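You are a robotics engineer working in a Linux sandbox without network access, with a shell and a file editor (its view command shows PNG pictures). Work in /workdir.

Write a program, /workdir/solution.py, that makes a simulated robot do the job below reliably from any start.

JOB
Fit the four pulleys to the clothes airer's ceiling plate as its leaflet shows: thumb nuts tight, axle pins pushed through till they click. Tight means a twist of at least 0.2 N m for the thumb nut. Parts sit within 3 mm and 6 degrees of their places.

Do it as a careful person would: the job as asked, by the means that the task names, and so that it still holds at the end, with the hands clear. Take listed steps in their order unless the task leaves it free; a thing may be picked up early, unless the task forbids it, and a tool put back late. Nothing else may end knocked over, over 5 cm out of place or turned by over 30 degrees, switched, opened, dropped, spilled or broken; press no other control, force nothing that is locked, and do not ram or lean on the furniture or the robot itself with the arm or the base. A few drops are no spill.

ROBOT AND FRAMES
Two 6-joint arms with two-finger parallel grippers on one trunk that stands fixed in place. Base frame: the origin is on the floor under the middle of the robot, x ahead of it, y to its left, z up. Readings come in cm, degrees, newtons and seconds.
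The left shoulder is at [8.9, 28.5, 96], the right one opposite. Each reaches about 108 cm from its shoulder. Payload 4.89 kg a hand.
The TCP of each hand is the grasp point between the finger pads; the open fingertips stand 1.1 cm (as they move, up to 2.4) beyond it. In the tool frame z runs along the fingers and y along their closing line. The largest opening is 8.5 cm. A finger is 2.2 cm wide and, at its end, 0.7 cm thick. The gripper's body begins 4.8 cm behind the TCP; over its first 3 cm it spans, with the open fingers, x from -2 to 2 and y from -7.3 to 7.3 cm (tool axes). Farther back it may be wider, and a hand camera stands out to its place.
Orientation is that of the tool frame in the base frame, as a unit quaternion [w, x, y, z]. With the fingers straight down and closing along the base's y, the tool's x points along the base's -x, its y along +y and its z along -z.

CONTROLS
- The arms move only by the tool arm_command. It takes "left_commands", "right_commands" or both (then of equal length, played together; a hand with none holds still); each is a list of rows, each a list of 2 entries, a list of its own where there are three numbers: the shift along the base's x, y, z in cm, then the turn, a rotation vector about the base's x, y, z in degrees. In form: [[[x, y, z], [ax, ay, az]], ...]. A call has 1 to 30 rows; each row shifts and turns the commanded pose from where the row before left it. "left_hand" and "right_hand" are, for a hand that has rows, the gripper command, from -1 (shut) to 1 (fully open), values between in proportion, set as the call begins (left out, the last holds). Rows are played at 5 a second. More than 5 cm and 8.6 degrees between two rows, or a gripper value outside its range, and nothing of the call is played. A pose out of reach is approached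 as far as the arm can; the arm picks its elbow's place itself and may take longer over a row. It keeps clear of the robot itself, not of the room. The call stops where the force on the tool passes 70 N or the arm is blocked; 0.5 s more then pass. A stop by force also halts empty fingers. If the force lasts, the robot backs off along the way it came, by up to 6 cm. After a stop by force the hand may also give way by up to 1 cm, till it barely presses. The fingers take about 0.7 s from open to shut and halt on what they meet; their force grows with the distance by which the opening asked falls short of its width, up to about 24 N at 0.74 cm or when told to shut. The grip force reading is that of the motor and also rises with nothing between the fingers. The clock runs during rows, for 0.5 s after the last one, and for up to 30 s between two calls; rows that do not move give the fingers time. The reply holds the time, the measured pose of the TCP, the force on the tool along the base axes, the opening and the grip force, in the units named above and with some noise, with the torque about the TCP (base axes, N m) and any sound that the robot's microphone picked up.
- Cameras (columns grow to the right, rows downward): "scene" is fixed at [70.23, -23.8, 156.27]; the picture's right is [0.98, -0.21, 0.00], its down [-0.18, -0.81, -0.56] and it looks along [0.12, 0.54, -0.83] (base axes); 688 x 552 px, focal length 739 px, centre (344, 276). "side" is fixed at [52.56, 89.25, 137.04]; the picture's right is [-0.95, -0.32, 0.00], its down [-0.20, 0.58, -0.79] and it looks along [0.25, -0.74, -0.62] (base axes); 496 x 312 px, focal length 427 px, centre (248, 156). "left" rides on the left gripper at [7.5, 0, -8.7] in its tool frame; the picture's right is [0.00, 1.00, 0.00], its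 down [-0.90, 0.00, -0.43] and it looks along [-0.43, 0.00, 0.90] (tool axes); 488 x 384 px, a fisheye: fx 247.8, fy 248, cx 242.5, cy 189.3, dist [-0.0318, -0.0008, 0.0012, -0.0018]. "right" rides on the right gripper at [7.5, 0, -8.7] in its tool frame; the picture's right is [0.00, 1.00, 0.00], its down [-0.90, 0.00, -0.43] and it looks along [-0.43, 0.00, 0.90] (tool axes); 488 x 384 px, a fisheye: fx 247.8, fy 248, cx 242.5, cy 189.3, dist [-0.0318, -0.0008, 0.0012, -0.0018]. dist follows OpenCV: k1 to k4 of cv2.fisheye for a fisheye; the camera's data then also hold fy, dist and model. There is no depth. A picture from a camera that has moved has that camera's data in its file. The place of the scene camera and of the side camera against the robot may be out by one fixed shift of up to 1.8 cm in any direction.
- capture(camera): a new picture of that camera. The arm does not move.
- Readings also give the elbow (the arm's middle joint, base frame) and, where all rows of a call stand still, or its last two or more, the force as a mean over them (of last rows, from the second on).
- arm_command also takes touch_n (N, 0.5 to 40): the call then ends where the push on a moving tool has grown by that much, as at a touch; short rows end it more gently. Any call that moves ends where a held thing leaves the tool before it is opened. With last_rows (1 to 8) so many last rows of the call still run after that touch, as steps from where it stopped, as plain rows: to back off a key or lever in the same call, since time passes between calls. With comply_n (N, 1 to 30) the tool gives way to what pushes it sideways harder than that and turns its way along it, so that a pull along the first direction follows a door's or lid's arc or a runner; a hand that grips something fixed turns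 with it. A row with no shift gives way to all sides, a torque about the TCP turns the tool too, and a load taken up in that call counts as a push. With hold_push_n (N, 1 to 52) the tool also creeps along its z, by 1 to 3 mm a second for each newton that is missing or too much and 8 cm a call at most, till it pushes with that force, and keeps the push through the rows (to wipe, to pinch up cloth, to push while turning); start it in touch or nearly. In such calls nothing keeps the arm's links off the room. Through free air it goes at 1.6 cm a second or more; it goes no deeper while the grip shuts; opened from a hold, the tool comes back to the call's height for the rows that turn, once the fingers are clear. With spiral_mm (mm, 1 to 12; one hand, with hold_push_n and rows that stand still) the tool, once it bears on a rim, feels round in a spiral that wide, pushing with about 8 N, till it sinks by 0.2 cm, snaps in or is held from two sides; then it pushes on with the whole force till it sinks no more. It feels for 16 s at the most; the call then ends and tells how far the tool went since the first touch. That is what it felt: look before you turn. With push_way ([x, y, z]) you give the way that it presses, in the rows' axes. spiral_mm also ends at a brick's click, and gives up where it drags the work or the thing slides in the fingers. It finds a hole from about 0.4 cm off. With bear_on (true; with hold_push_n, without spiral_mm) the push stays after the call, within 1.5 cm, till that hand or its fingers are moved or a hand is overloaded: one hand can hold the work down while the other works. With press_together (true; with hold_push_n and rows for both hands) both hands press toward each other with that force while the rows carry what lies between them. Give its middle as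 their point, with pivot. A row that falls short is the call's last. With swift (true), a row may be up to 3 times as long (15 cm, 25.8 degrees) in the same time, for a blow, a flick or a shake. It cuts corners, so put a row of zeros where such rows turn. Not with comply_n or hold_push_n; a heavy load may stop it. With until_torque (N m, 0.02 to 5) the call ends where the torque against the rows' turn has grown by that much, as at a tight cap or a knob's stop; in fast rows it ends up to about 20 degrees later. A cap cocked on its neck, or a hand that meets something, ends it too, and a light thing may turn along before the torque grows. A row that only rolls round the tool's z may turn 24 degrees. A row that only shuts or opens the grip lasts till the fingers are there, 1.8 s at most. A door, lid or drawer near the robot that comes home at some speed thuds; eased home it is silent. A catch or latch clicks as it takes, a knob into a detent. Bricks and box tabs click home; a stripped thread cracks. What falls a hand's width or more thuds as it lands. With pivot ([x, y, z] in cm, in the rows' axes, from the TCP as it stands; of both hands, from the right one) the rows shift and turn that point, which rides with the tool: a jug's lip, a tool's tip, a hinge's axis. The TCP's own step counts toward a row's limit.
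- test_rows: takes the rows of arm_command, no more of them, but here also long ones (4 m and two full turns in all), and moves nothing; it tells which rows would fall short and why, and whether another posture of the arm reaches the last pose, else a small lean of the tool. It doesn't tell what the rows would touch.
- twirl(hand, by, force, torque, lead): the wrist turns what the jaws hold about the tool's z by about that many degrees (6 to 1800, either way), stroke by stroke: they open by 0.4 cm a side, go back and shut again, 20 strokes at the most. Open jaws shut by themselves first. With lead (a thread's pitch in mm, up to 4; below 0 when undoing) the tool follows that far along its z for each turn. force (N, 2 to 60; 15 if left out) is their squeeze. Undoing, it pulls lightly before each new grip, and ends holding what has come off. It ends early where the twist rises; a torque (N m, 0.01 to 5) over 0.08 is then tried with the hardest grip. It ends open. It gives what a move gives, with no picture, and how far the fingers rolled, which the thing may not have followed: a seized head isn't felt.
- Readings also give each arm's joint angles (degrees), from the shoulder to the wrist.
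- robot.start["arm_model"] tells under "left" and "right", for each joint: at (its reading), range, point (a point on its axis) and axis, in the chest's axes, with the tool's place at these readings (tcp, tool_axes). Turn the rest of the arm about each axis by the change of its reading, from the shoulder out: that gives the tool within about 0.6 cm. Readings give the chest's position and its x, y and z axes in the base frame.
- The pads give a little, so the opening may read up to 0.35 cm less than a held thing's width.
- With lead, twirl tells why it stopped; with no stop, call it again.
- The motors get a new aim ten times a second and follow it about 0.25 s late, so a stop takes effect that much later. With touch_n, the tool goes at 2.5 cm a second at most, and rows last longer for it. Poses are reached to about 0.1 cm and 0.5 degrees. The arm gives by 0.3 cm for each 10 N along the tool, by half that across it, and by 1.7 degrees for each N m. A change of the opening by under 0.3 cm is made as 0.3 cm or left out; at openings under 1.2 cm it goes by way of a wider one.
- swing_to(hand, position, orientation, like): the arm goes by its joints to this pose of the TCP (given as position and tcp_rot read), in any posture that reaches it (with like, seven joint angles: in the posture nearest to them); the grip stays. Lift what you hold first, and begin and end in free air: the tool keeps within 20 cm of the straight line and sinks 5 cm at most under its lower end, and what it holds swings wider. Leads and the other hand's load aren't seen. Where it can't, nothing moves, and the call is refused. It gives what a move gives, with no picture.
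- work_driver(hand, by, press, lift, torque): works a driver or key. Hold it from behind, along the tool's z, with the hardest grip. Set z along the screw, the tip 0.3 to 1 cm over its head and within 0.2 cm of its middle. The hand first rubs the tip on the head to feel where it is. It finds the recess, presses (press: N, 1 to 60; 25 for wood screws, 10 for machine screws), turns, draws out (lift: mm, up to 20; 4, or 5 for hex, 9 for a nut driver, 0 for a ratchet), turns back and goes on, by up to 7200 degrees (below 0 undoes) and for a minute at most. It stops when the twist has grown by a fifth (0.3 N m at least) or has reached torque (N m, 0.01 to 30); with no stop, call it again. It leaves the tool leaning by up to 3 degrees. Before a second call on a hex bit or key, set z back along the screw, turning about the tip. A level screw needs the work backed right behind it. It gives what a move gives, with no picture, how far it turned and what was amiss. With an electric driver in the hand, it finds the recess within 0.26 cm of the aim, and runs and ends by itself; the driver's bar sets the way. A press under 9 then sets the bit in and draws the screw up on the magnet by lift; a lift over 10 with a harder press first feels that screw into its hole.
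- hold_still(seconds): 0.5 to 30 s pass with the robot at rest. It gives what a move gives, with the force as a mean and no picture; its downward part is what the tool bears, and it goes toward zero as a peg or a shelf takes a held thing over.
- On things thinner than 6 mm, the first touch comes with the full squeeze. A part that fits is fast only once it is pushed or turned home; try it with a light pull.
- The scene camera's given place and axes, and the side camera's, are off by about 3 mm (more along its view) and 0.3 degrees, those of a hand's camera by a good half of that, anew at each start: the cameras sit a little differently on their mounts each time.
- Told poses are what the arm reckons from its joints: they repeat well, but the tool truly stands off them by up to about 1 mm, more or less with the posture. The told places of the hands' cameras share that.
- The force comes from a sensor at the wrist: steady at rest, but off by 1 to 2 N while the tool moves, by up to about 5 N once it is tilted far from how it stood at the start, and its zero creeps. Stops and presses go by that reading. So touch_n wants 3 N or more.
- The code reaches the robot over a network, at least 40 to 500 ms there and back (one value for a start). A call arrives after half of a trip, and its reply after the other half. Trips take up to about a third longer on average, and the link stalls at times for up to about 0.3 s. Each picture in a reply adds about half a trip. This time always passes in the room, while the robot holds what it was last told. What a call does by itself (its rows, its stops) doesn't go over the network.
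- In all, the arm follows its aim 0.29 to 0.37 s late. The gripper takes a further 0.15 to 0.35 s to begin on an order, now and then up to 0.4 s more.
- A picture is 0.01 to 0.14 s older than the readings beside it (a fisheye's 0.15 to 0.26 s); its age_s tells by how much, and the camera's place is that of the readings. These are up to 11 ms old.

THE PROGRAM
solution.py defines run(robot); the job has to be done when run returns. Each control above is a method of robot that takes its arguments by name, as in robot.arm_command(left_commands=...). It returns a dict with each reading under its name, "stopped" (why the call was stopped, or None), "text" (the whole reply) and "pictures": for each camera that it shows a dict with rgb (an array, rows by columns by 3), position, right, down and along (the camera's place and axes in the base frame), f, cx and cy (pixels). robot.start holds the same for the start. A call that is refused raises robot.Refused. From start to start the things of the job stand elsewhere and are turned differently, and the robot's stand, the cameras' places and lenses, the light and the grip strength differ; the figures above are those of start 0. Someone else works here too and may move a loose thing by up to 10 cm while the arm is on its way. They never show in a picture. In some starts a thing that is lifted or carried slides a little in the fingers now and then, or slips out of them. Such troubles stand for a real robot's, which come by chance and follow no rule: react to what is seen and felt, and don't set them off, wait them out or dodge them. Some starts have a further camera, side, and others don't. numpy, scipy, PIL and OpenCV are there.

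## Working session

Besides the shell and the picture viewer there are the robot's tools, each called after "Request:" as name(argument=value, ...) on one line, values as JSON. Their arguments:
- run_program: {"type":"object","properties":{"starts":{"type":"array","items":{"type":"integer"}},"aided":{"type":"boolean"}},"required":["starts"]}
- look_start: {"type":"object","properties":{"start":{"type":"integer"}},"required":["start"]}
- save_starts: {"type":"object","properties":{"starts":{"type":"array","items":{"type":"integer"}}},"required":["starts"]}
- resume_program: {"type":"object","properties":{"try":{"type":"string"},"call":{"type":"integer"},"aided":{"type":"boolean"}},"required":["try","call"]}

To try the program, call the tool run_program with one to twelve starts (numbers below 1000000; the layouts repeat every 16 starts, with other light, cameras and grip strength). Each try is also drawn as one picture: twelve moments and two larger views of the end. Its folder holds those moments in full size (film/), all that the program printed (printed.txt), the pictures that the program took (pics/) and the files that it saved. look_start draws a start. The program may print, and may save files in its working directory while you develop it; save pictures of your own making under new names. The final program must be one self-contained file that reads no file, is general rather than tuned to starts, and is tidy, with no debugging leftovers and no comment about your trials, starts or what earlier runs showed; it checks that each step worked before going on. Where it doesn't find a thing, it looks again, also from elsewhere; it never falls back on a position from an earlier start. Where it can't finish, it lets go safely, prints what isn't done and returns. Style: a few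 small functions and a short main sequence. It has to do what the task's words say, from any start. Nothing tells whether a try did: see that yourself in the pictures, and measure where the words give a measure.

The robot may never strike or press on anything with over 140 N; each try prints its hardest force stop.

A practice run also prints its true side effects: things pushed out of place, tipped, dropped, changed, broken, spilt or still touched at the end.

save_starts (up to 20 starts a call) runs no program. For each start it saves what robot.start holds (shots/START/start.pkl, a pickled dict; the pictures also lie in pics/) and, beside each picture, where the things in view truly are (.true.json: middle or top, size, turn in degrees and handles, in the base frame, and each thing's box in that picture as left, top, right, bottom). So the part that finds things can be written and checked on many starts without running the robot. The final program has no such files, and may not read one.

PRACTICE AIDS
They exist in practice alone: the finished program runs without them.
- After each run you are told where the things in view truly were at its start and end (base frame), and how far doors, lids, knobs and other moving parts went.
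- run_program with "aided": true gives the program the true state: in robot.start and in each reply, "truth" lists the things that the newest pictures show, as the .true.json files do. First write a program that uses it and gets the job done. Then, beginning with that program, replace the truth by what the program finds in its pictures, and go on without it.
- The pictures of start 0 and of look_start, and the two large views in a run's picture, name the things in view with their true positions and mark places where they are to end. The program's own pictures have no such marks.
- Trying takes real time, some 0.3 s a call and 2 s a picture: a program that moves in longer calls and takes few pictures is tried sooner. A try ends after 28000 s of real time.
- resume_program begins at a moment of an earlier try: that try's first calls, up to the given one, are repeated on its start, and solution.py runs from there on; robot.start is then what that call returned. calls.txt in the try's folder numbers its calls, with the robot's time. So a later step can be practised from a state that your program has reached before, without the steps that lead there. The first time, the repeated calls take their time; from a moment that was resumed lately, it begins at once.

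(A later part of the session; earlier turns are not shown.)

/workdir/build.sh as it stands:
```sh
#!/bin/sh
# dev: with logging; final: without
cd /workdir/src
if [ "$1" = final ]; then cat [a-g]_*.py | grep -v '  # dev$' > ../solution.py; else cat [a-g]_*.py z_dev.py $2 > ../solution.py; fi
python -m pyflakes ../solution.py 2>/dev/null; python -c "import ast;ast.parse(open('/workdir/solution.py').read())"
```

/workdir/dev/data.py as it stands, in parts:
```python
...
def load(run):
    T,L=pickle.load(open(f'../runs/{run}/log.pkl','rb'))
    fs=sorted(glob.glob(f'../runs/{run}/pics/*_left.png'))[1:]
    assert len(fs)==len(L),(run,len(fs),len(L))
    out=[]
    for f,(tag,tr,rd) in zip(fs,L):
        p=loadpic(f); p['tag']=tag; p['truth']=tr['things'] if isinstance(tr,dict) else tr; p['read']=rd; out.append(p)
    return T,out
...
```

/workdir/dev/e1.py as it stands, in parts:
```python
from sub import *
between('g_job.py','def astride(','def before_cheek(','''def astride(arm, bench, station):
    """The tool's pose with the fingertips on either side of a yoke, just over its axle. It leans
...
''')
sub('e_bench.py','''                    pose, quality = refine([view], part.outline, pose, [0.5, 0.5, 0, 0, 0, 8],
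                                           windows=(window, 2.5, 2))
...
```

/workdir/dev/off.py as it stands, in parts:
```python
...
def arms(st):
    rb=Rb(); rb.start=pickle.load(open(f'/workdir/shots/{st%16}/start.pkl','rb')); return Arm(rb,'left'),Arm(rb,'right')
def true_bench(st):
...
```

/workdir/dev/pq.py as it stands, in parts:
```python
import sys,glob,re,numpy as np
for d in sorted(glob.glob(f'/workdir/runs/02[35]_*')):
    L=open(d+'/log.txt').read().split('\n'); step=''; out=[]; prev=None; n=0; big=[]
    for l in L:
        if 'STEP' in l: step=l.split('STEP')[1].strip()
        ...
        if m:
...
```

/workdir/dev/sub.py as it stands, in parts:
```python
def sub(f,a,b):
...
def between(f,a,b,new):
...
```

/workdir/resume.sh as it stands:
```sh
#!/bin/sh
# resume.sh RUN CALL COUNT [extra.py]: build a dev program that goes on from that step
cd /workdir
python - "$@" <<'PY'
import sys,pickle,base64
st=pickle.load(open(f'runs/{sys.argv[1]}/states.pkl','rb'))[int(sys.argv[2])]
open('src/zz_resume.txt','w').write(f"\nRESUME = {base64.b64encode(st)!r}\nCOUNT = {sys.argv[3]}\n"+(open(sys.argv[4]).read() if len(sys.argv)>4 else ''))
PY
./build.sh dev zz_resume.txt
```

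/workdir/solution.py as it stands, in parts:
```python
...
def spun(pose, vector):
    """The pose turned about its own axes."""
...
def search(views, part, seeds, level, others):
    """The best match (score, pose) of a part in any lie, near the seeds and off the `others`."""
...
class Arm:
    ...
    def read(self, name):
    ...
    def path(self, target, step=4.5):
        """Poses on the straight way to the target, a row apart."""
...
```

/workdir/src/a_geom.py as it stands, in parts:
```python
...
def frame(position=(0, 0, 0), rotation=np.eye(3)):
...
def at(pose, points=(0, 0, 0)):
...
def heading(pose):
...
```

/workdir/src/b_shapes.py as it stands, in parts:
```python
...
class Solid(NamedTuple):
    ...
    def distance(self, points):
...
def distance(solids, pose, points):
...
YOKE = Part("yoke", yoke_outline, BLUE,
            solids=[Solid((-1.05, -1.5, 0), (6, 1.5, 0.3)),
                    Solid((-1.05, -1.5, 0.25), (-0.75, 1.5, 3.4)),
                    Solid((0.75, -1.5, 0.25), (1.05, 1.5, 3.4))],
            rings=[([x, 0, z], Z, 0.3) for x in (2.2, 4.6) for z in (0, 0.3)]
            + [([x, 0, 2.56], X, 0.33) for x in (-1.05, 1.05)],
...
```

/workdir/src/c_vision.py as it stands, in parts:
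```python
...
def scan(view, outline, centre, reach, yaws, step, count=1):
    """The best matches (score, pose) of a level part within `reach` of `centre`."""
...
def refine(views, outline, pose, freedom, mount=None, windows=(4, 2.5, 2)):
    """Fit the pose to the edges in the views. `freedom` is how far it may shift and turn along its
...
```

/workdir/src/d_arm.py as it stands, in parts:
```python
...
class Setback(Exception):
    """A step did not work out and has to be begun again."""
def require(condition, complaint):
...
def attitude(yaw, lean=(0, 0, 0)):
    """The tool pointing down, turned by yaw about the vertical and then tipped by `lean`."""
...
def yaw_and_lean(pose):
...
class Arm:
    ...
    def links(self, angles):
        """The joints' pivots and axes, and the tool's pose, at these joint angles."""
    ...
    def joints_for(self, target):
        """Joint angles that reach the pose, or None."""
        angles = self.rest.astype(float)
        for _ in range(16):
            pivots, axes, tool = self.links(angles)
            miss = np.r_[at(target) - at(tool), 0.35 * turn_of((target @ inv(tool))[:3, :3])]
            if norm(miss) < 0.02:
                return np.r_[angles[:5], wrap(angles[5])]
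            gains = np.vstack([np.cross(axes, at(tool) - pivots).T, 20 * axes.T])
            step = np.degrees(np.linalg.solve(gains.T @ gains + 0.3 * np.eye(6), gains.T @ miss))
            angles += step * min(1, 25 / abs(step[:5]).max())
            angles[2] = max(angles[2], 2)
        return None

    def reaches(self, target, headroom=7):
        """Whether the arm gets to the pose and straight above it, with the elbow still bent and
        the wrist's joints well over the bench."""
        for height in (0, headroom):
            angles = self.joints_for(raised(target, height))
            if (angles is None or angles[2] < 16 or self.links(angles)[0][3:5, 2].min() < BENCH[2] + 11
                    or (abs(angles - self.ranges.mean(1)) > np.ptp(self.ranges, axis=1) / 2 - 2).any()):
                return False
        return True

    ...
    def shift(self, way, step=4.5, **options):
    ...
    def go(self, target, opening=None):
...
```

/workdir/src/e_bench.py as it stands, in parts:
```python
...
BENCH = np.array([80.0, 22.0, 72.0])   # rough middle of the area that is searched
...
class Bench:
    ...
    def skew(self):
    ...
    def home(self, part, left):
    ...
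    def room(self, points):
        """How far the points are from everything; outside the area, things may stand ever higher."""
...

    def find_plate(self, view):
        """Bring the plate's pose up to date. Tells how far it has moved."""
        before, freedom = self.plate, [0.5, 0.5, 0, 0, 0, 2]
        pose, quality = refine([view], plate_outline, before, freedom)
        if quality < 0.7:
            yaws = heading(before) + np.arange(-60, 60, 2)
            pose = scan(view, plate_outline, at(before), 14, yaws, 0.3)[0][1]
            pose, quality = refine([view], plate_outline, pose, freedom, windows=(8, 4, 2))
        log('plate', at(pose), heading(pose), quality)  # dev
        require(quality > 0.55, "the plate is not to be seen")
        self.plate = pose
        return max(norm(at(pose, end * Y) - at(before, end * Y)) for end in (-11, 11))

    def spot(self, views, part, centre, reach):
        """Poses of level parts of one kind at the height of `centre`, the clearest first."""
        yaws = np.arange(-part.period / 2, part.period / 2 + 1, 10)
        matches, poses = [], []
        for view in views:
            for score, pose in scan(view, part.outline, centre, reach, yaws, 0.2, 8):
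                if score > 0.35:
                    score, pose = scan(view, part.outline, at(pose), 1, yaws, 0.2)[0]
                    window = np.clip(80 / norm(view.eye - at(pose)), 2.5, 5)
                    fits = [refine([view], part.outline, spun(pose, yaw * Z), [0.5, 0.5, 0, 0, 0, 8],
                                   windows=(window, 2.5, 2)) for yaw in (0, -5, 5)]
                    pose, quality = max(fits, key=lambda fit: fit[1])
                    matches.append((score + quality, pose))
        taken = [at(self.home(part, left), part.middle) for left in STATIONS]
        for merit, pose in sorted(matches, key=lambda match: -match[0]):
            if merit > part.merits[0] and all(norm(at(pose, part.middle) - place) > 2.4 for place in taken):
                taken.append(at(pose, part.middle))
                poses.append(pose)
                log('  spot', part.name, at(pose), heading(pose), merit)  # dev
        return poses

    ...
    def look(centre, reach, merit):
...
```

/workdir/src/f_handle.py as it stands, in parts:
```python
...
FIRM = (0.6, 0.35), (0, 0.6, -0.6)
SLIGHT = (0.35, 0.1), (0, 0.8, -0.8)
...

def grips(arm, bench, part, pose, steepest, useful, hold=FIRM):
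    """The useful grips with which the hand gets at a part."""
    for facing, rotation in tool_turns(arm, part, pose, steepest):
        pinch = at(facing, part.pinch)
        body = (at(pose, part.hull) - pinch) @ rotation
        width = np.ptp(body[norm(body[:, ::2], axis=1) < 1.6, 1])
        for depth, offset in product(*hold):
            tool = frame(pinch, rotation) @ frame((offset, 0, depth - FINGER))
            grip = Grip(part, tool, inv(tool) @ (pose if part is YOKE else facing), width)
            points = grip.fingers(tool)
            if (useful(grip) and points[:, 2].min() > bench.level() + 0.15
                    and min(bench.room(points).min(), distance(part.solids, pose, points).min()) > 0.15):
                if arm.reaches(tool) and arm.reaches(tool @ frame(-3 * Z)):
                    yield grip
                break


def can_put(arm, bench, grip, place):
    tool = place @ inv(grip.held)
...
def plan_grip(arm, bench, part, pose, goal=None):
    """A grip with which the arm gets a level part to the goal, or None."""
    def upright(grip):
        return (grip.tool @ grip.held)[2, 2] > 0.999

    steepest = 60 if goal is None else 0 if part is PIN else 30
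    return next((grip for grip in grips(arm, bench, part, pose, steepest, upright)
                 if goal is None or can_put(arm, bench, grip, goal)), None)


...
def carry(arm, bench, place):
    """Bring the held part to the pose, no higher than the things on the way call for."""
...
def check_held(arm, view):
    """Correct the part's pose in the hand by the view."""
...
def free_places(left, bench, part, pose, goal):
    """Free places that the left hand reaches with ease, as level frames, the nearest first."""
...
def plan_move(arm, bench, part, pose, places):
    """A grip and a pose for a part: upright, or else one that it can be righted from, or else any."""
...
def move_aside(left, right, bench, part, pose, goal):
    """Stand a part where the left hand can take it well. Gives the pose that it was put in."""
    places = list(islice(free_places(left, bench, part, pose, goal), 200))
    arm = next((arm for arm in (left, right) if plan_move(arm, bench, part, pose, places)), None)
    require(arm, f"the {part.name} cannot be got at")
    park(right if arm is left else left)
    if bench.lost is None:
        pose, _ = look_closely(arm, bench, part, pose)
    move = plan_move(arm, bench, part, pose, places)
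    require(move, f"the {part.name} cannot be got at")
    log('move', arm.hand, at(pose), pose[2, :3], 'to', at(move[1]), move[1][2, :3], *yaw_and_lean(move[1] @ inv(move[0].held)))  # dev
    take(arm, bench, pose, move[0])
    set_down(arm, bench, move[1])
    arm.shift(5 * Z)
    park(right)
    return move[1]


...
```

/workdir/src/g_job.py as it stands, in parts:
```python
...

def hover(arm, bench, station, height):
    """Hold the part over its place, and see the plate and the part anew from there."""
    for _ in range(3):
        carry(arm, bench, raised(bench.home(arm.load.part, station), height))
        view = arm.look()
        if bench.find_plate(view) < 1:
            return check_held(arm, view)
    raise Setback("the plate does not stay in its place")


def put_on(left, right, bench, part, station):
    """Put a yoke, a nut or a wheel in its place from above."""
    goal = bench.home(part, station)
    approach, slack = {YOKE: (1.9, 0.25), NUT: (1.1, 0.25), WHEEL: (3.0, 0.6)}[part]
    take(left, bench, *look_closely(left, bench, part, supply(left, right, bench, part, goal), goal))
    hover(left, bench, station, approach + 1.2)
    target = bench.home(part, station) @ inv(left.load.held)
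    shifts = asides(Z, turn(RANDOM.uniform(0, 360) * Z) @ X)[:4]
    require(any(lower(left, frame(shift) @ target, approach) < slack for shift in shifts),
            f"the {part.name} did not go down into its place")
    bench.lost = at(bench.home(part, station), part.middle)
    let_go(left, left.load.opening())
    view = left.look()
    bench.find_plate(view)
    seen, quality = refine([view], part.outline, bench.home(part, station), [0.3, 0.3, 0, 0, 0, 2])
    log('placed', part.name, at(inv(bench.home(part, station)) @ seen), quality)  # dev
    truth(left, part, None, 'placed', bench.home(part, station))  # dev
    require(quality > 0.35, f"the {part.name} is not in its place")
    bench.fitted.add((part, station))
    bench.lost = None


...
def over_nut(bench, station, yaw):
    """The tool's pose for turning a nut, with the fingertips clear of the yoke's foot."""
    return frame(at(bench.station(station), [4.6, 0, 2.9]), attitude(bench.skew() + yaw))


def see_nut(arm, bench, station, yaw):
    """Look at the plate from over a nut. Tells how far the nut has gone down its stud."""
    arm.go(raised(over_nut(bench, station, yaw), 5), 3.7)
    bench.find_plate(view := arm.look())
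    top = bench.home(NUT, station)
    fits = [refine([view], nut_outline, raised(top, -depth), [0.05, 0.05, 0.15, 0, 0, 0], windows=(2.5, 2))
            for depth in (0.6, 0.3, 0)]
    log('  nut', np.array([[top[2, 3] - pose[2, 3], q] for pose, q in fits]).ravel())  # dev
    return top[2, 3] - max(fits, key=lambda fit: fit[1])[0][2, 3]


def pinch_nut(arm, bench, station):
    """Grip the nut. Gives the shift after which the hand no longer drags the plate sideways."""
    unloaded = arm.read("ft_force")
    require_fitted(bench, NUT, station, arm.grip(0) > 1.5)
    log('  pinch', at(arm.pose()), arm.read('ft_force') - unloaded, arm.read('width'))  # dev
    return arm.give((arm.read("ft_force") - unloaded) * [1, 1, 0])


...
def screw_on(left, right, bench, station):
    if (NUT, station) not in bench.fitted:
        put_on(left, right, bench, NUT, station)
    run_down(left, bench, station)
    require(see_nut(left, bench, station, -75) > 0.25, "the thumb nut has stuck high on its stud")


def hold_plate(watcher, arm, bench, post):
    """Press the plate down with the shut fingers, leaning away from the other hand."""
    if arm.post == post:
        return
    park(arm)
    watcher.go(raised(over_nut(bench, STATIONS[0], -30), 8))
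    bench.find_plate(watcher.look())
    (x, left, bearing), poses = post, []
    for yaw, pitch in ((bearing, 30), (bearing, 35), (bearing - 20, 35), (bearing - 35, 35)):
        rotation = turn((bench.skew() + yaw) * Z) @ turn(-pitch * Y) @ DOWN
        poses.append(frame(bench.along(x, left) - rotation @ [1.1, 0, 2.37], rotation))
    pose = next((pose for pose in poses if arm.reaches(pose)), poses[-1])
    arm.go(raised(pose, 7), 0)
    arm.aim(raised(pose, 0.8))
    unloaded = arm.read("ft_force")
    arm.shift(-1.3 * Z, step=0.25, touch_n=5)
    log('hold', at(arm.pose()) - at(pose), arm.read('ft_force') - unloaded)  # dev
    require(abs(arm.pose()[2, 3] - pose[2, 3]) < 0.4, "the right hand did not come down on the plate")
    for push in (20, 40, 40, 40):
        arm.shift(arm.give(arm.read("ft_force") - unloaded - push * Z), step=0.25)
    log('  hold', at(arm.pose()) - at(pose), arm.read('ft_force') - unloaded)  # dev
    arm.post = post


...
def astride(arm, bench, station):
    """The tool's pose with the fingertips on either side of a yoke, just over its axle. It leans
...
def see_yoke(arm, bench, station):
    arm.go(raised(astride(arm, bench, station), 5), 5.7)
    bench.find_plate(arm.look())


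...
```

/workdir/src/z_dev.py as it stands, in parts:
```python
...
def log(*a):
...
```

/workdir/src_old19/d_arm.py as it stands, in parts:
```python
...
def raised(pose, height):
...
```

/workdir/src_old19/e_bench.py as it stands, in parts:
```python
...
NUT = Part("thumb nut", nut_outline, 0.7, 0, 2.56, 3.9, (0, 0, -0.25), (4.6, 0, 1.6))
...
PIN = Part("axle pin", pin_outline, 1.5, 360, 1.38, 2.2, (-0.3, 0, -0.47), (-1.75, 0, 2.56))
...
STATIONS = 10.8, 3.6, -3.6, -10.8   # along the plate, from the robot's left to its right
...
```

```bash
cd /workdir; ls runs/025_start437 | head -20; head -c 600 runs/025_start437/calls.txt; echo; tail -45 runs/025_start437/log.txt; cat dev/off.py; grep -n "plate \[" runs/025_start437/log.txt | awk '$NF<0.7'
```

```text
calls.txt
film
film.png
log.txt
pics
printed.txt
solution.py
states.pkl
1 2.7 s arm_command
2 4.8 s arm_command
3 5.0 s capture
4 7.1 s arm_command
5 7.4 s capture
6 9.6 s arm_command
7 9.9 s capture
8 12.2 s arm_command
9 12.6 s capture
10 16.9 s arm_command
11 17.2 s capture
12 20.7 s arm_command
13 20.9 s capture
14 24.4 s arm_command
15 24.6 s capture
16 27.7 s arm_command
17 28.2 s capture
18 45.8 s arm_command
19 46.1 s capture
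20 49.3 s arm_command
21 50.6 s arm_command
22 51.9 s arm_command
23 54.0 s arm_command
24 56.4 s arm_command
25 57.9 s arm_command
26 60.3 s arm_command
27 62.2 s arm_command
28 63.8 s arm_command
29 69.8 s arm_command
30 70.0 s capt
  554.3 # 230 carry 0 0 0 0 0 0 0 2 2 2 2 2 1
  558.1 # 232 plate [81.18 11.63 72.44] -177.97 0.93
  558.1 # 232 held thumb nut [0.04 0.05 0.  ] 0.73
  564.7 # 236   lower [ 0.    0.   -0.02] [ 0.2 -0.8  1.1] True
  567.9 # 239 plate [81.16 11.68 72.44] -178.13 0.82
  567.9 # 239 placed thumb nut [-0.02 -0.    0.  ] 0.86
  570.3 # 241 plate [81.08 11.67 72.44] -178.02 0.99
  570.3 # 241   nut [ 0.51  0.3  -0.09  0.83 -0.11  0.83]
  578.6 # 246   pinch [78.89  7.95 75.56] [ 1.3 -1.7  0.5] 2.52
  583.0 # 248   pinch [78.91  7.9  75.52] [0.1 1.  0. ] 2.52
  587.0 # 249   stroke 324.10 True [78.95  7.89 75.39] [3.4 0.6 2. ] [-0.09  0.07  0.02]
  593.8 # 251   pinch [78.91  7.93 75.55] [ 0.1 -0.2  0.2] 2.55
  597.7 # 252   stroke 648.30 True [78.91  7.93 75.46] [-0.1  0.6  3.4] [-0.13  0.05  0.  ]
  604.3 # 254   pinch [78.88  7.94 75.5 ] [-0.2  0.5  0.3] 2.61
  608.4 # 255   stroke 973.10 True [78.88  7.92 75.41] [-0.1  0.4  3. ] [-0.02  0.04  0.01]
  615.3 # 257   pinch [78.89  7.94 75.5 ] [0.1 0.2 0.3] 2.55
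  619.2 # 258   stroke 1297.50 True [78.89  7.92 75.41] [-0.6  0.4  3.5] [-0.03 -0.02 -0.01]
  625.8 # 260   pinch [78.93  7.93 75.49] [-0.3 -0.7  0. ] 2.55
  629.7 # 261   stroke 1621.70 True [78.93  7.94 75.38] [0.3 0.3 2.9] [-0.03  0.08  0.01]
  636.3 # 263   pinch [78.89  7.94 75.5 ] [ 0.4 -0.3 -0.1] 2.52
  641.1 # 264   stroke 1945.90 True [78.86  7.93 75.4 ] [-0.1  0.5  3.5] [-0.01  0.05  0.02]
  647.8 # 266   pinch [78.91  7.91 75.54] [0.1 0.5 0.3] 2.55
  653.4 # 267   stroke 2167.60 False [78.94  7.89 75.48] [-0.1  0.1  0.2] [-0.04  0.02 -0.16]
  659.1 # 269   pinch [78.92  7.91 75.47] [ 0.  -0.2  0. ] 2.61
  660.1 # 270   stroke 2169.00 False [78.91  7.91 75.46] [0.1 0.5 0.8] [ 0.09  0.01 -0.14]
  670.0 # 274 plate [81.15 11.61 72.44] -178.09 0.88
  670.0 # 274   nut [0.5  0.83 0.46 0.9  0.09 0.17]
  670.0 # 274 STEP screw thumb nut 4 on
  712.0 # 278   spot thumb nut [104.64  -3.99  72.74] -0.00 1.90
  712.0 # 278 move right [104.64  -3.99  72.74] [0. 0. 1.] to [92.75 -0.02 72.74] [0. 0. 1.] -133.09 [ 32.86 -30.74   0.  ]
  730.9 # 282 take thumb nut [103.97  -4.38  74.67] -150.00 [ 22.5  -38.97   0.  ] [-0.04  0.09 -0.01] [-1.3  0.2  0. ]
  732.6 # 283   width 2.52 2.52
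  734.3 # 284    STOPPED stopped in row 3 (right hand): the held thing left the tool; the commanded pose is now the measured one 
  734.3 # 284 SETBACK screw thumb nut 4 on the part slipped out of the fingers
  734.3 # 284 STEP screw thumb nut 4 on
  757.2 # 294 search thumb nut [104.62  -3.96  74.77] 8 3 1.26 [105.23  -3.65  72.75] [ 0.02 -0.01  1.  ]
  774.5 # 300 search thumb nut [105.23  -3.65  72.75] 2.50 3 1.25 [105.21  -3.66  72.77] [ 0.03 -0.01  1.  ]
  822.3 # 304   spot thumb nut [105.17  -3.7   72.74] 0.00 1.95
  822.3 # 304 SETBACK screw thumb nut 4 on the thumb nut is out of reach
  822.3 # 304 STEP screw thumb nut 4 on
  840.0 # 308 SETBACK screw thumb nut 4 on the thumb nut cannot be got at
  840.0 # 308 STEP screw thumb nut 4 on
  840.0 # 308 SETBACK screw thumb nut 4 on the thumb nut cannot be got at
  840.0 # 308 STEP screw thumb nut 4 on
  840.0 # 308 SETBACK screw thumb nut 4 on the thumb nut cannot be got at
"""offline helpers: the program's functions + recorded runs"""
import glob,json,pickle,time,sys,re,os
for f in sorted(glob.glob('/workdir/src/[a-g]_*.py')): exec(compile(open(f).read(),f,'exec'))
np.set_printoptions(suppress=True,linewidth=200,precision=2)
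LG=[]
def log(*a): LG.append(a)
def truth(*a,**k): pass
def picture(run,n,cam='left'):
    p=json.load(open(f'/workdir/runs/{run}/pics/{n:03d}_{cam}.json')); p['rgb']=cv2.imread(f'/workdir/runs/{run}/pics/{n:03d}_{cam}.png')[:,:,::-1]; return p
def pic_numbers(run): return sorted(int(os.path.basename(f).split('_')[0]) for f in glob.glob(f'/workdir/runs/{run}/pics/*_left.png'))
def calib(run):
    l=[l for l in open(f'/workdir/runs/{run}/log.txt') if 'calibrated' in l][0].split('calibrated')[1]
    v=[float(x) for x in re.findall(r'-?\d+\.\d*',l)]
    return frame(v[:3],turn(v[3]*Z)),np.array(v[5:11])
def layout(st):
    T={}
    for f in glob.glob(f'/workdir/shots/{st%16}/pics/*.true.json'):
        t=json.load(open(f)); t=t['things'] if isinstance(t,dict) else t
        for x in t: T[tuple(x['centre'])]=x
    return list(T.values())
def tpose(t):
    c=np.array(t['centre']); n=t['name']
    if 'plate' in n: return frame([c[0],c[1],72.4],turn((t['yaw']+90)*Z))
    R=turn((t['yaw']+90)*Z)
    if 'yoke' in n: return frame(c-1.7*Z-2.475*R[:,0],R)
    if 'nut' in n: return frame(c)
    if 'wheel' in n: return frame(c,R)
    if 'pin' in n: return frame(c-1.37*R[:,0],R)
def crop(img,px,r=50,k=2):
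    M=np.float32([[k,0,k*(r-px[0])+(k-1)/2],[0,k,k*(r-px[1])+(k-1)/2]])
    return cv2.warpAffine(np.ascontiguousarray(img),M,(int(2*r*k),int(2*r*k)),flags=cv2.INTER_CUBIC)
def sheet(tiles,cols,name='s'):
    while len(tiles)%cols: tiles.append(np.zeros_like(tiles[0]))
    cv2.imwrite(f'/workdir/v/{name}.png',np.vstack([np.hstack(tiles[i:i+cols]) for i in range(0,len(tiles),cols)])[:,:,::-1])
class Rb: pass
def arms(st):
    rb=Rb(); rb.start=pickle.load(open(f'/workdir/shots/{st%16}/start.pkl','rb')); return Arm(rb,'left'),Arm(rb,'right')
def true_bench(st):
    T=layout(st); b=Bench(); b.plate=tpose([t for t in T if 'plate' in t['name']][0])
    if st%16==5: b.plate=spun(b.plate,180*Z) if b.plate[0,0]>0 else b.plate
    elif b.plate[0,0]<0: b.plate=spun(b.plate,180*Z)
    for part in PARTS:
        b.loose[part]=[tpose(t) for t in T if part.name in t['name']]
        if part is PIN:
            p=min(b.loose[part],key=lambda p:p[1,3]); b.loose[part].append(frame(-5*p[:3,1]*np.sign(p[1,1]))@p)
        b.laid_out[part]=list(b.loose[part])
    return b
77:  264.3 # 119 plate [81.29 11.58 72.44] -177.94 0.57
```

```bash
cd /workdir/dev; cat sub.py; cat > e26.py <<'E'
from sub import *
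sub('d_arm.py','angles[2] < 16 or self.links(angles)[0][3:5, 2].min() < BENCH[2] + 11','angles[2] < 13 or self.links(angles)[0][3:5, 2].min() < BENCH[2] + 10')
sub('f_handle.py','''                    and min(bench.room(points).min(), distance(part.solids, pose, points).min()) > 0.15):
                if arm.reaches(tool) and arm.reaches(tool @ frame(-3 * Z)):
                    yield grip
                break
''','''                    and min(bench.room(points).min(), distance(part.solids, pose, points).min()) > 0.15):
                if arm.reaches(tool) and arm.reaches(tool @ frame(-3 * Z)):
                    yield grip
                    break
                if hold is FIRM:
                    break
''')
sub('f_handle.py','''    steepest = 60 if goal is None else 0 if part is PIN else 30
    return next((grip for grip in grips(arm, bench, part, pose, steepest, upright)
''','''    steepest, hold = (60, SLIGHT) if goal is None else (0 if part is PIN else 30, FIRM)
    return next((grip for grip in grips(arm, bench, part, pose, steepest, upright, hold)
''')
sub('f_handle.py','def grips(arm, bench, part, pose, steepest, useful, hold=FIRM):','def grips(arm, bench, part, pose, steepest, useful, hold):')
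sub('f_handle.py','''    places = list(islice(free_places(left, bench, part, pose, goal), 200))
''','''    places = list(islice(free_places(left, bench, part, pose, goal), 200))
    require(places, f"there is no room for the {part.name}")
''')
between('e_bench.py','    def find_plate(self, view):','    def spot(self','''    def fit_plate(self, view, guess, least, windows=(4, 2.5, 2)):
        """Bring the plate's pose up to date if it is seen well enough near the guess."""
        pose, quality = refine([view], plate_outline, guess, [0.5, 0.5, 0, 0, 0, 2], windows=windows)
        log('plate', at(pose), heading(pose), quality)  # dev
        if quality > least:
            self.plate = pose
        return quality > least

''')
between('g_job.py','def hover(','def put_on(','''def see_plate(arm, bench, pose, opening=None):
    """Take the hand to a pose by the plate and see the plate anew from there. If it is not where
    it was, find it from higher up and follow it. Gives the view."""
    offset = inv(bench.plate) @ pose
    for least in (0.7, 0.5, 0.5):
        if arm.load:
            carry(arm, bench, bench.plate @ offset @ arm.load.held)
        else:
            arm.go(bench.plate @ offset, opening)
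        if bench.fit_plate(view := arm.look(), bench.plate, least):
            return view
        arm.shift(8 * Z)
        arm.go(frame(at(bench.plate) + [2, 0, 20], attitude(bench.skew())))
        view, yaws = arm.look(), heading(bench.plate) + np.arange(-60, 60, 2)
        guess = scan(view, plate_outline, at(bench.plate), 14, yaws, 0.3)[0][1]
        require(bench.fit_plate(view, guess, 0.55, (6, 3, 2)), "the plate is not to be seen")
    raise Setback("the plate does not stay in its place")


''')
sub('g_job.py','''    hover(left, bench, station, approach + 1.2)
''','''    above = raised(bench.home(part, station) @ inv(left.load.held), approach + 1.2)
    check_held(left, see_plate(left, bench, above))
''')
sub('g_job.py','''    view = left.look()
    bench.find_plate(view)
    seen,''','''    view = see_plate(left, bench, left.pose())
    seen,''')
sub('g_job.py','[4.6, 0, 2.9]','[4.6, 0, 3.05]')
between('g_job.py','def see_nut(','def pinch_nut(','''def see_nut(arm, bench, station, yaw):
    return see_plate(arm, bench, raised(over_nut(bench, station, yaw), 5), 3.7)


def nut_depth(arm, bench, station):
    """How far a nut is seen to have gone down its stud; 0 if it is not seen there."""
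    view, top = see_nut(arm, bench, station, -75), bench.home(NUT, station)
    fits = [refine([view], nut_outline, raised(top, -depth), [0.05, 0.05, 0.15, 0, 0, 0], windows=(2.5, 2))
            for depth in (0.6, 0.3, 0)]
    log('  nut', np.array([[top[2, 3] - pose[2, 3], q] for pose, q in fits]).ravel())  # dev
    pose, quality = max(fits, key=lambda fit: fit[1])
    return top[2, 3] - pose[2, 3] if quality > 0.4 else 0


''')
sub('g_job.py','require(see_nut(left, bench, station, -75) > 0.25,','require(nut_depth(left, bench, station) > 0.25,')
sub('g_job.py','''    watcher.go(raised(over_nut(bench, STATIONS[0], -30), 8))
    bench.find_plate(watcher.look())
''','''    see_plate(watcher, bench, raised(over_nut(bench, STATIONS[0], -30), 8))
''')
sub('g_job.py','''    arm.go(raised(astride(arm, bench, station), 5), 5.7)
    bench.find_plate(arm.look())
''','''    see_plate(arm, bench, raised(astride(arm, bench, station), 5), 5.7)
''')
E
python e26.py; cd ..; grep -n "find_plate\|hover" src/*.py; ./build.sh; diff -r src_old23 src | head -150
```

```text
def sub(f,a,b):
    f='/workdir/src/'+f; s=open(f).read(); assert s.count(a)==1,(f,a,s.count(a)); open(f,'w').write(s.replace(a,b))
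def between(f,a,b,new):
    f='/workdir/src/'+f; s=open(f).read(); assert s.count(a)==1,(f,a,s.count(a)); i=s.index(a); j=s.index(b,i+1) if b else len(s); open(f,'w').write(s[:i]+new+s[j:])
src/z_dev.py:26:    if tag not in ('held', 'placed', 'hover'): DEV['robot'].capture(camera=arm.hand)
diff -r src_old23/d_arm.py src/d_arm.py
88c88
<             if (angles is None or angles[2] < 16 or self.links(angles)[0][3:5, 2].min() < BENCH[2] + 11
---
>             if (angles is None or angles[2] < 13 or self.links(angles)[0][3:5, 2].min() < BENCH[2] + 10
diff -r src_old23/e_bench.py src/e_bench.py
89,96c89,91
<     def find_plate(self, view):
<         """Bring the plate's pose up to date. Tells how far it has moved."""
<         before, freedom = self.plate, [0.5, 0.5, 0, 0, 0, 2]
<         pose, quality = refine([view], plate_outline, before, freedom)
<         if quality < 0.7:
<             yaws = heading(before) + np.arange(-60, 60, 2)
<             pose = scan(view, plate_outline, at(before), 14, yaws, 0.3)[0][1]
<             pose, quality = refine([view], plate_outline, pose, freedom, windows=(8, 4, 2))
---
>     def fit_plate(self, view, guess, least, windows=(4, 2.5, 2)):
>         """Bring the plate's pose up to date if it is seen well enough near the guess."""
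>         pose, quality = refine([view], plate_outline, guess, [0.5, 0.5, 0, 0, 0, 2], windows=windows)
98,100c93,95
<         require(quality > 0.55, "the plate is not to be seen")
<         self.plate = pose
<         return max(norm(at(pose, end * Y) - at(before, end * Y)) for end in (-11, 11))
---
>         if quality > least:
>             self.plate = pose
>         return quality > least
diff -r src_old23/f_handle.py src/f_handle.py
37c37
< def grips(arm, bench, part, pose, steepest, useful, hold=FIRM):
---
> def grips(arm, bench, part, pose, steepest, useful, hold):
51c51,53
<                 break
---
>                     break
>                 if hold is FIRM:
>                     break
64,65c66,67
<     steepest = 60 if goal is None else 0 if part is PIN else 30
<     return next((grip for grip in grips(arm, bench, part, pose, steepest, upright)
---
>     steepest, hold = (60, SLIGHT) if goal is None else (0 if part is PIN else 30, FIRM)
>     return next((grip for grip in grips(arm, bench, part, pose, steepest, upright, hold)
227a230
>     require(places, f"there is no room for the {part.name}")
diff -r src_old23/g_job.py src/g_job.py
5,11c5,20
< def hover(arm, bench, station, height):
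<     """Hold the part over its place, and see the plate and the part anew from there."""
<     for _ in range(3):
<         carry(arm, bench, raised(bench.home(arm.load.part, station), height))
<         view = arm.look()
<         if bench.find_plate(view) < 1:
<             return check_held(arm, view)
---
> def see_plate(arm, bench, pose, opening=None):
>     """Take the hand to a pose by the plate and see the plate anew from there. If it is not where
>     it was, find it from higher up and follow it. Gives the view."""
>     offset = inv(bench.plate) @ pose
>     for least in (0.7, 0.5, 0.5):
>         if arm.load:
>             carry(arm, bench, bench.plate @ offset @ arm.load.held)
>         else:
>             arm.go(bench.plate @ offset, opening)
>         if bench.fit_plate(view := arm.look(), bench.plate, least):
>             return view
>         arm.shift(8 * Z)
>         arm.go(frame(at(bench.plate) + [2, 0, 20], attitude(bench.skew())))
>         view, yaws = arm.look(), heading(bench.plate) + np.arange(-60, 60, 2)
>         guess = scan(view, plate_outline, at(bench.plate), 14, yaws, 0.3)[0][1]
>         require(bench.fit_plate(view, guess, 0.55, (6, 3, 2)), "the plate is not to be seen")
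20c29,30
<     hover(left, bench, station, approach + 1.2)
---
>     above = raised(bench.home(part, station) @ inv(left.load.held), approach + 1.2)
>     check_held(left, see_plate(left, bench, above))
27,28c37
<     view = left.look()
<     bench.find_plate(view)
---
>     view = see_plate(left, bench, left.pose())
46c55
<     return frame(at(bench.station(station), [4.6, 0, 2.9]), attitude(bench.skew() + yaw))
---
>     return frame(at(bench.station(station), [4.6, 0, 3.05]), attitude(bench.skew() + yaw))
50,53c59,64
<     """Look at the plate from over a nut. Tells how far the nut has gone down its stud."""
<     arm.go(raised(over_nut(bench, station, yaw), 5), 3.7)
<     bench.find_plate(view := arm.look())
<     top = bench.home(NUT, station)
---
>     return see_plate(arm, bench, raised(over_nut(bench, station, yaw), 5), 3.7)
> 
> 
> def nut_depth(arm, bench, station):
>     """How far a nut is seen to have gone down its stud; 0 if it is not seen there."""
>     view, top = see_nut(arm, bench, station, -75), bench.home(NUT, station)
57c68,69
<     return top[2, 3] - max(fits, key=lambda fit: fit[1])[0][2, 3]
---
>     pose, quality = max(fits, key=lambda fit: fit[1])
>     return top[2, 3] - pose[2, 3] if quality > 0.4 else 0
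112c124
<     require(see_nut(left, bench, station, -75) > 0.25, "the thumb nut has stuck high on its stud")
---
>     require(nut_depth(left, bench, station) > 0.25, "the thumb nut has stuck high on its stud")
120,121c132
<     watcher.go(raised(over_nut(bench, STATIONS[0], -30), 8))
<     bench.find_plate(watcher.look())
---
>     see_plate(watcher, bench, raised(over_nut(bench, STATIONS[0], -30), 8))
166,167c177
<     arm.go(raised(astride(arm, bench, station), 5), 5.7)
<     bench.find_plate(arm.look())
---
>     see_plate(arm, bench, raised(astride(arm, bench, station), 5), 5.7)
```

```bash
cd /workdir/dev; cat > e27.py <<'E'
from sub import *
sub('f_handle.py','''                    and min(bench.room(points).min(), distance(part.solids, pose, points).min()) > 0.15):
                if arm.reaches(tool) and arm.reaches(tool @ frame(-3 * Z)):
                    yield grip
                    break
                if hold is FIRM:
                    break
''','''                    and min(bench.room(points).min(), distance(part.solids, pose, points).min()) > 0.15
                    and arm.reaches(tool) and arm.reaches(tool @ frame(-3 * Z))):
                yield grip
                break
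''')
sub('d_arm.py','''        angles = self.rest.astype(float)
        for _ in range(16):
''','''        angles = self.rest.astype(float)
        for _ in range(16):
''')
E
python e27.py; nproc; (python u2.py 0 > /tmp/n0 2>&1 &) ; timeout 550 python u2.py 1 > /tmp/n1 2>&1; sleep 5; cat /tmp/n0 /tmp/n1 | sort -n > /tmp/n; cat /tmp/n; echo; cat /tmp/b | sort -n | grep -i "^5 "
```

```text
2
0 23/0>3 -6/0>4 -20/5>3 -29/0>3 | -19/0>4 -30/0>4 -30/0>4 -19/25>4o[14s] | -2/0>4 -2/0>4 -2/0>4 -2/0>4 | 2/0>4 2/0>4 2/0>4 2/0>4 | 14
1 0/0>-5 -12/0>-5 -2/0>-5 -35/0>-4 | -19/0>-4 -19/10>-4[6s] -30/0>-5 -30/0>-5 | 1/0>-5 1/0>-5 1/0>-5 1/0>-5 | 3/0>-4 3/0>-4 3/0>-4 3/0>-4 | 6
2 -9/0>1 13/0>1 4/0>0o 9/15>0 | -19/0>1 -30/0>0 -30/0>0 -30/25>0o[15s] | 7/0>0 7/0>0 7/0>0 7/0>0 | 0/0>1 0/0>1 0/0>1 0/0>1 | 15
3 -7/0>0 13/0>0 1/10>0 -10/15>0 | -30/0>0 -30/0>0 -30/0>0 -30/0>0 | 1/0>0 1/0>0 1/0>0 1/5>0 | 7/0>0 7/0>0 7/0>0 7/0>0 | 1
4 5/0>4 1/0>4 20/5>4 9/0>3 | -30/0>4 -30/0>4 -40/0>3 -30/0>4 | -6/0>4 -6/0>4 -6/0>4 -6/0>4 | -14/0>4 -14/0>4 -14/0>4 -14/0>4 | 0
5 170/0>1 -14/0>-178 3/0>-178o -18/0>-178 | -30/0>1 -40/0>1 -30/30>1o[17s] MOVE([105.  -4.] right (45, array([94.6,  2.1, 72.7])))[86s] | -5/0>1 -5/0>1 -5/0>1 -5/0>1 | 177/0>1 MOVE([68. 22.] left (0, array([73.5, 16. , 72.7]))) -3/0>-178 -3/0>-178 | 105
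6 13/0>-3 -4/0>-3 0/0>-4 -6/0>-4 | 0/0>-4 -30/0>-4 -19/0>-3 -30/0>-4 | -2/0>-4 -2/0>-4 -2/0>-4 -2/0>-4 | -7/0>-4 -7/0>-4 -7/0>-4 -7/0>-4 | 0
7 26/0>5 -23/0>6 14/0>6 -11/0>6 | -19/0>6 -19/0>6 -19/0>6 -19/0>6 | -1/0>6 -1/0>6 -1/0>6 -1/0>6 | 1/0>6 1/0>6 1/0>6 1/0>6 | 0
8 35/0>0 17/0>1 9/0>0 4/0>0 | -19/0>1 -19/0>1 -30/0>0 -30/0>0 | 1/0>0 1/0>0 1/0>0 1/0>0 | 1/0>0 1/0>0 1/0>0 1/0>0 | 0
9 9/0>11 -9/0>11 0/0>11 -28/0>10 | -30/0>11o -30/0>11 -30/0>11 -30/0>11 | 0/0>11 0/0>11 0/0>11 0/0>11 | 1/0>11 1/0>11 1/0>11 1/0>11 | 0
10 20/0>-1 -29/0>-1 7/0>-1 4/0>-1 | -40/0>-1 -30/0>-1 -40/0>-1 -40/0>-1 | 4/0>-1 4/0>-1 4/0>-1 4/0>-1 | 12/0>0 12/0>0 12/0>0 12/0>0 | 0
11 0/0>2 6/0>1 1/0>2 20/0>1 | -30/0>1 -30/0>1 -19/0>2 -30/0>1 | -9/0>2 -9/0>2 -9/0>2 -9/0>2 | -4/0>2 -4/0>2 -4/0>2 -4/0>2 | 0
12 6/0>3 13/0>3 20/0>2 -2/0>3 | -30/0>3 -30/0>3 -30/0>3 -30/0>3 | 11/0>3 11/0>3 11/0>3 11/0>3 | 1/0>3 1/0>3 1/0>3 1/0>3 | 0
13 -5/0>0 -14/0>0 -5/0>0o 14/0>0 | -19/0>0 -30/0>0 -30/0>0 -30/0>0 | 5/0>0 5/0>0 5/0>0 5/0>0 | -4/0>0 -4/0>0 -4/0>0 -4/0>0 | 0
14 0/0>0 1/0>0 0/0>0 -1/0>0 | -10/0>0 -30/0>0 -19/0>0 -40/0>0 | -6/0>0 -6/0>0 -6/0>0 -6/0>0 | 5/0>0 5/0>0 5/0>0 5/0>0 | 0
15 -13/0>-1 -13/0>-1 13/0>0 3/0>0 | -30/0>-1 -19/0>0o -30/0>-1 -30/0>-1 | -7/0>0 -7/0>0 -7/0>0 -7/0>0 | -5/0>0 -5/0>0 -5/0>0 -5/0>0 | 0

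5 170/0>1 -14/0>-178 3/5>-178 -18/0>-178 | -30/0>1 -40/0>1 -30/30>1o[5s] MOVE([105.  -4.] right (45, array([92.6,  0.1, 72.7])))[35s] | -5/0>1 -5/0>1 -5/0>1 -5/0>1 | 177/0>1 MOVE([68. 22.] left (0, array([73.5, 16. , 72.7]))) -3/0>-178 -3/0>-178 |
```

```bash
cd /workdir/dev; diff <(sed 's/\[[0-9]*s\]//g; s/| *[0-9]*$/|/' /tmp/n) <(sort -n /tmp/b | sed 's/\[[0-9]*s\]//g; s/| *[0-9]*$/|/'); cat > u6.py <<'E'
from off import *
st=5
L,R=arms(st); b=true_bench(st)
for s in STATIONS: b.fitted.add((YOKE,s))
b.loose[YOKE]=[]; b.loose[NUT]=[]
goal=b.home(NUT,STATIONS[3])
for xy in ((105.2,-3.7),(106,-3.7),(106.6,-3.7),(107.2,-3.7)):
  pose=frame((*xy,72.74)); b.lost=at(pose); t0=time.time()
  places=list(islice(free_places(L,b,NUT,pose,goal),200))
  m=plan_move(R,b,NUT,pose,places); g=plan_grip(R,b,NUT,pose)
  if m:
    a=R.joints_for(m[0].tool); print(xy,round(norm(yaw_and_lean(m[0].tool)[1])),at(m[0].held,NUT.pinch),a,R.links(a)[0][3:5],at(m[1]),bool(g),time.time()-t0,flush=True)
  else: print(xy,None,bool(g),flush=True)
E
timeout 560 python u6.py
```

```text
3c3
< 2 -9/0>1 13/0>1 4/0>0o 9/15>0 | -19/0>1 -30/0>0 -30/0>0 -30/25>0o | 7/0>0 7/0>0 7/0>0 7/0>0 | 0/0>1 0/0>1 0/0>1 0/0>1 |
---
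> 2 -9/0>1 13/0>1 4/5>0 9/15>0 | -19/0>1 -30/0>0 -30/0>0 -30/25>0o | 7/0>0 7/0>0 7/0>0 7/0>0 | 0/0>1 0/0>1 0/0>1 0/0>1 |
6c6
< 5 170/0>1 -14/0>-178 3/0>-178o -18/0>-178 | -30/0>1 -40/0>1 -30/30>1o MOVE([105.  -4.] right (45, array([94.6,  2.1, 72.7]))) | -5/0>1 -5/0>1 -5/0>1 -5/0>1 | 177/0>1 MOVE([68. 22.] left (0, array([73.5, 16. , 72.7]))) -3/0>-178 -3/0>-178 |
---
> 5 170/0>1 -14/0>-178 3/5>-178 -18/0>-178 | -30/0>1 -40/0>1 -30/30>1o MOVE([105.  -4.] right (45, array([92.6,  0.1, 72.7]))) | -5/0>1 -5/0>1 -5/0>1 -5/0>1 | 177/0>1 MOVE([68. 22.] left (0, array([73.5, 16. , 72.7]))) -3/0>-178 -3/0>-178 |
14c14
< 13 -5/0>0 -14/0>0 -5/0>0o 14/0>0 | -19/0>0 -30/0>0 -30/0>0 -30/0>0 | 5/0>0 5/0>0 5/0>0 5/0>0 | -4/0>0 -4/0>0 -4/0>0 -4/0>0 |
---
> 13 -5/0>0 -14/0>0 -5/5>0 13/5>0 | -19/0>0 -30/0>0 -30/0>0 -30/0>0 | 5/0>0 5/0>0 5/0>0 5/0>0 | -4/0>0 -4/0>0 -4/0>0 -4/0>0 |
16c16
< 15 -13/0>-1 -13/0>-1 13/0>0 3/0>0 | -30/0>-1 -19/0>0o -30/0>-1 -30/0>-1 | -7/0>0 -7/0>0 -7/0>0 -7/0>0 | -5/0>0 -5/0>0 -5/0>0 -5/0>0 |
---
> 15 -13/0>-1 -13/0>-1 13/0>0 3/0>0 | -30/0>-1 -19/5>-1 -30/0>-1 -30/0>-1 | -7/0>0 -7/0>0 -7/0>0 -7/0>0 | -5/0>0 -5/0>0 -5/0>0 -5/0>0 |
(105.2, -3.7) 45 [-0.6  -0.    1.95] [ 10.62  90.41  15.24 148.97  76.42 166.01] [[ 84.73 -26.56  85.1 ]
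 [ 82.4  -14.07  85.1 ]] [93.2  0.3 72.7] True 44.8700225353241
(106, -3.7) 50 [-0.6  -0.    1.95] [ 10.17  92.75  13.67 154.68  74.93 166.93] [[ 84.66 -27.2   82.86]
 [ 82.42 -14.7   82.86]] [94.   2.3 72.7] True 45.56216835975647
(106.6, -3.7) None False
(107.2, -3.7) None False
```

```bash
cd /workdir/dev; cat > e28.py <<'E'
from sub import *
sub('f_handle.py','''                    and min(bench.room(points).min(), distance(part.solids, pose, points).min()) > 0.15
                    and arm.reaches(tool) and arm.reaches(tool @ frame(-3 * Z))):
                yield grip
                break
''','''                    and min(bench.room(points).min(), distance(part.solids, pose, points).min()) > 0.15):
                if arm.reaches(tool) and arm.reaches(tool @ frame(-3 * Z)):
                    yield grip
                break
''')
E
python e28.py; (python u2.py 0 > /tmp/n0 2>&1; python u6.py > /tmp/n6 2>&1 ) & timeout 550 python u2.py 1 > /tmp/n1 2>&1; wait; cat /tmp/n0 /tmp/n1 | sort -n > /tmp/n; diff <(sed 's/\[[0-9]*s\]//g; s/| *[0-9]*$/|/' /tmp/n) <(sort -n /tmp/b | sed 's/\[[0-9]*s\]//g; s/| *[0-9]*$/|/'); cat /tmp/n6
```

```text
6c6
< 5 170/0>1 -14/0>-178 3/5>-178 -18/0>-178 | -30/0>1 -40/0>1 -30/30>1o MOVE([105.  -4.] right (45, array([94.6,  2.1, 72.7]))) | -5/0>1 -5/0>1 -5/0>1 -5/0>1 | 177/0>1 MOVE([68. 22.] left (0, array([73.5, 16. , 72.7]))) -3/0>-178 -3/0>-178 |
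---
> 5 170/0>1 -14/0>-178 3/5>-178 -18/0>-178 | -30/0>1 -40/0>1 -30/30>1o MOVE([105.  -4.] right (45, array([92.6,  0.1, 72.7]))) | -5/0>1 -5/0>1 -5/0>1 -5/0>1 | 177/0>1 MOVE([68. 22.] left (0, array([73.5, 16. , 72.7]))) -3/0>-178 -3/0>-178 |
14c14
< 13 -5/0>0 -14/0>0 -5/5>0 14/0>0 | -19/0>0 -30/0>0 -30/0>0 -30/0>0 | 5/0>0 5/0>0 5/0>0 5/0>0 | -4/0>0 -4/0>0 -4/0>0 -4/0>0 |
---
> 13 -5/0>0 -14/0>0 -5/5>0 13/5>0 | -19/0>0 -30/0>0 -30/0>0 -30/0>0 | 5/0>0 5/0>0 5/0>0 5/0>0 | -4/0>0 -4/0>0 -4/0>0 -4/0>0 |
(105.2, -3.7) 50 [-0.6  0.   1.7] [ 10.31  90.41  18.94 157.63  75.03 167.03] [[ 84.07 -27.11  82.69]
 [ 81.8  -14.62  82.69]] [93.2  0.3 72.7] True 12.272886514663696
(106, -3.7) None False
(106.6, -3.7) None False
(107.2, -3.7) None False
```

```bash
cd /workdir; sed -i 's#02\[35\]_\*#{sys.argv[1]}_*#' dev/pq.py; cat > dev/pq2.py <<'E'
import sys,glob,re,numpy as np,os
n=0
for d in sorted(glob.glob(f'/workdir/runs/*')):
    if not os.path.exists(d+'/log.txt'): continue
    L=open(d+'/log.txt').read().split('\n'); step=''; prev=None; big=[]; n+=1
    for l in L:
        if 'STEP' in l: step=l.split('STEP')[1].strip()
        m=re.search(r'\d plate \[(.*?)\] (\S+) (\S+)',l)
        if m:
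            p=np.array(m[1].split(),float); h=float(m[2])
            if prev is not None:
                dd=np.linalg.norm(p-prev[0])+abs((h-prev[1]+180)%360-180)*0.19
                if dd>1: big.append('%s:%.1f'%(step,dd))
            prev=p,h
    if big: print(d,big)
print(n)
E
python dev/pq2.py
cat > dev/t_shift.py <<'E'

_resume = dev_resume
def dev_resume(steps, left, right, bench):
    steps = _resume(steps, left, right, bench)
    def upset(left, right, bench, shift, yaw):
        bench.plate = frame(shift) @ spun(bench.plate, yaw * Z)
    def check(left, right, bench, station):
        see_nut(left, bench, station, -75)
        log('CHECK', at(bench.plate), heading(bench.plate))
    return [("upset", upset, (-0.5, 0.3, 0), 1)] + steps + [("upset", upset, (1, 6.5, 0), 12), ("check", check, -10.8), ("upset", upset, (-7, -6, 0), -25), ("check", check, 3.6),
        ("upset", upset, (0, 3.6, 0), 0), ("check", check, 3.6), ("upset", upset, (0, 1, 0), 0), ("check", check, 3.6), ("upset", upset, (0, 0.5, 0), 0), ("check", check, -3.6),
        ("tighten", tighten, 10.8), ("tighten", tighten, 3.6), ("upset", upset, (0.6, 0, 0), 0), ("tighten", tighten, -3.6), ("tighten", tighten, -10.8)]
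E
./resume.sh 025_start437 284 1 dev/t_shift.py; tail -c 900 solution.py
```

```text
/workdir/runs/018_start210 ['set thumb nut 4:6.6']
/workdir/runs/018_start213 ['set thumb nut 4:12.6', 'hold the plate:8.6']
/workdir/runs/019_start224 ['pin:18.2', 'pin:1.1', 'click:17.2']
/workdir/runs/019_start226 ['pin:18.0', 'click:18.1']
/workdir/runs/019_start231 ['pin:18.2', 'click:18.1']
/workdir/runs/019_start233 ['pin:15.0', 'click:14.7']
/workdir/runs/021_start310 ['fit axle pin 1:3.3']
/workdir/runs/021_start321 ['fit axle pin 1:3.9']
/workdir/runs/021_start332 ['fit axle pin 1:3.7']
/workdir/runs/025_start425 ['screw thumb nut 3 on:8.5', 'screw thumb nut 4 on:6.6']
76
E51Lg=='
COUNT = 1

_resume = dev_resume
def dev_resume(steps, left, right, bench):
    steps = _resume(steps, left, right, bench)
    def upset(left, right, bench, shift, yaw):
        bench.plate = frame(shift) @ spun(bench.plate, yaw * Z)
    def check(left, right, bench, station):
        see_nut(left, bench, station, -75)
        log('CHECK', at(bench.plate), heading(bench.plate))
    return [("upset", upset, (-0.5, 0.3, 0), 1)] + steps + [("upset", upset, (1, 6.5, 0), 12), ("check", check, -10.8), ("upset", upset, (-7, -6, 0), -25), ("check", check, 3.6),
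        ("upset", upset, (0, 3.6, 0), 0), ("check", check, 3.6), ("upset", upset, (0, 1, 0), 0), ("check", check, 3.6), ("upset", upset, (0, 0.5, 0), 0), ("check", check, -3.6),
        ("tighten", tighten, 10.8), ("tighten", tighten, 3.6), ("upset", upset, (0.6, 0, 0), 0), ("tighten", tighten, -3.6), ("tighten", tighten, -10.8)]
```

Request:
resume_program(try="025_start437", call=284)

```text
start 437: the program ran to its end; ended at 1262 s after 202 calls; force stops 0; side effects: none; picture: runs/026_start437/film.png
truly, at the start (base frame, cm): ceiling plate middle [81.1, 11.6, 72.9], turned 92.0 degrees; pulley yoke middle [96.4, 28.0, 73.7], turned -108.0 degrees; pulley wheel middle [72.7, 40.9, 74.4], turned -95.0 degrees; pulley yoke middle [82.1, 32.5, 73.7], turned -100.0 degrees; pulley wheel middle [77.6, 40.4, 74.4], turned -95.0 degrees; pulley yoke middle [93.5, 12.8, 73.7], turned -104.0 degrees; pulley wheel middle [82.6, 40.0, 74.4], turned -95.0 degrees; pulley yoke middle [92.7, 7.2, 73.7], turned -87.0 degrees; pulley wheel middle [87.6, 39.5, 74.4], turned -95.0 degrees; thumb nut middle [67.7, -2.0, 72.7], turned -20.0 degrees; axle pin middle [69.5, 31.9, 73.5], turned -93.0 degrees; thumb nut middle [68.4, 8.8, 72.7], turned -176.0 degrees; axle pin middle [69.2, 26.9, 73.5], turned -93.0 degrees; thumb nut middle [104.6, -3.9, 72.7], turned -136.0 degrees; axle pin middle [68.9, 21.9, 73.5], turned -93.0 degrees; thumb nut middle [98.5, -2.6, 72.7], turned 134.0 degrees
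truly, at the end (base frame, cm): ceiling plate middle [81.0, 11.7, 72.9], turned 92.0 degrees; pulley yoke middle [81.1, 0.9, 74.1], turned 92.0 degrees; pulley wheel middle [72.7, 40.9, 74.4], turned -95.0 degrees; pulley yoke middle [80.4, 22.5, 74.1], turned 92.0 degrees; pulley wheel middle [77.6, 40.4, 74.4], turned -95.0 degrees; pulley yoke middle [80.6, 15.2, 74.1], turned 92.0 degrees; pulley wheel middle [82.6, 40.0, 74.4], turned -95.0 degrees; pulley yoke middle [80.9, 8.0, 74.1], turned 92.0 degrees; pulley wheel middle [87.6, 39.5, 74.4], turned -95.0 degrees; thumb nut middle [78.5, 15.2, 73.4], turned 5.0 degrees; axle pin middle [69.5, 31.9, 73.5], turned -93.0 degrees; thumb nut middle [78.3, 22.4, 73.4], turned -164.0 degrees; axle pin middle [69.2, 26.9, 73.5], turned -93.0 degrees; thumb nut middle [79.0, 0.8, 73.4], turned -125.0 degrees; axle pin middle [68.9, 21.9, 73.5], turned -93.0 degrees; thumb nut middle [78.8, 8.0, 73.4], turned 148.0 degrees
END 1261.8
```

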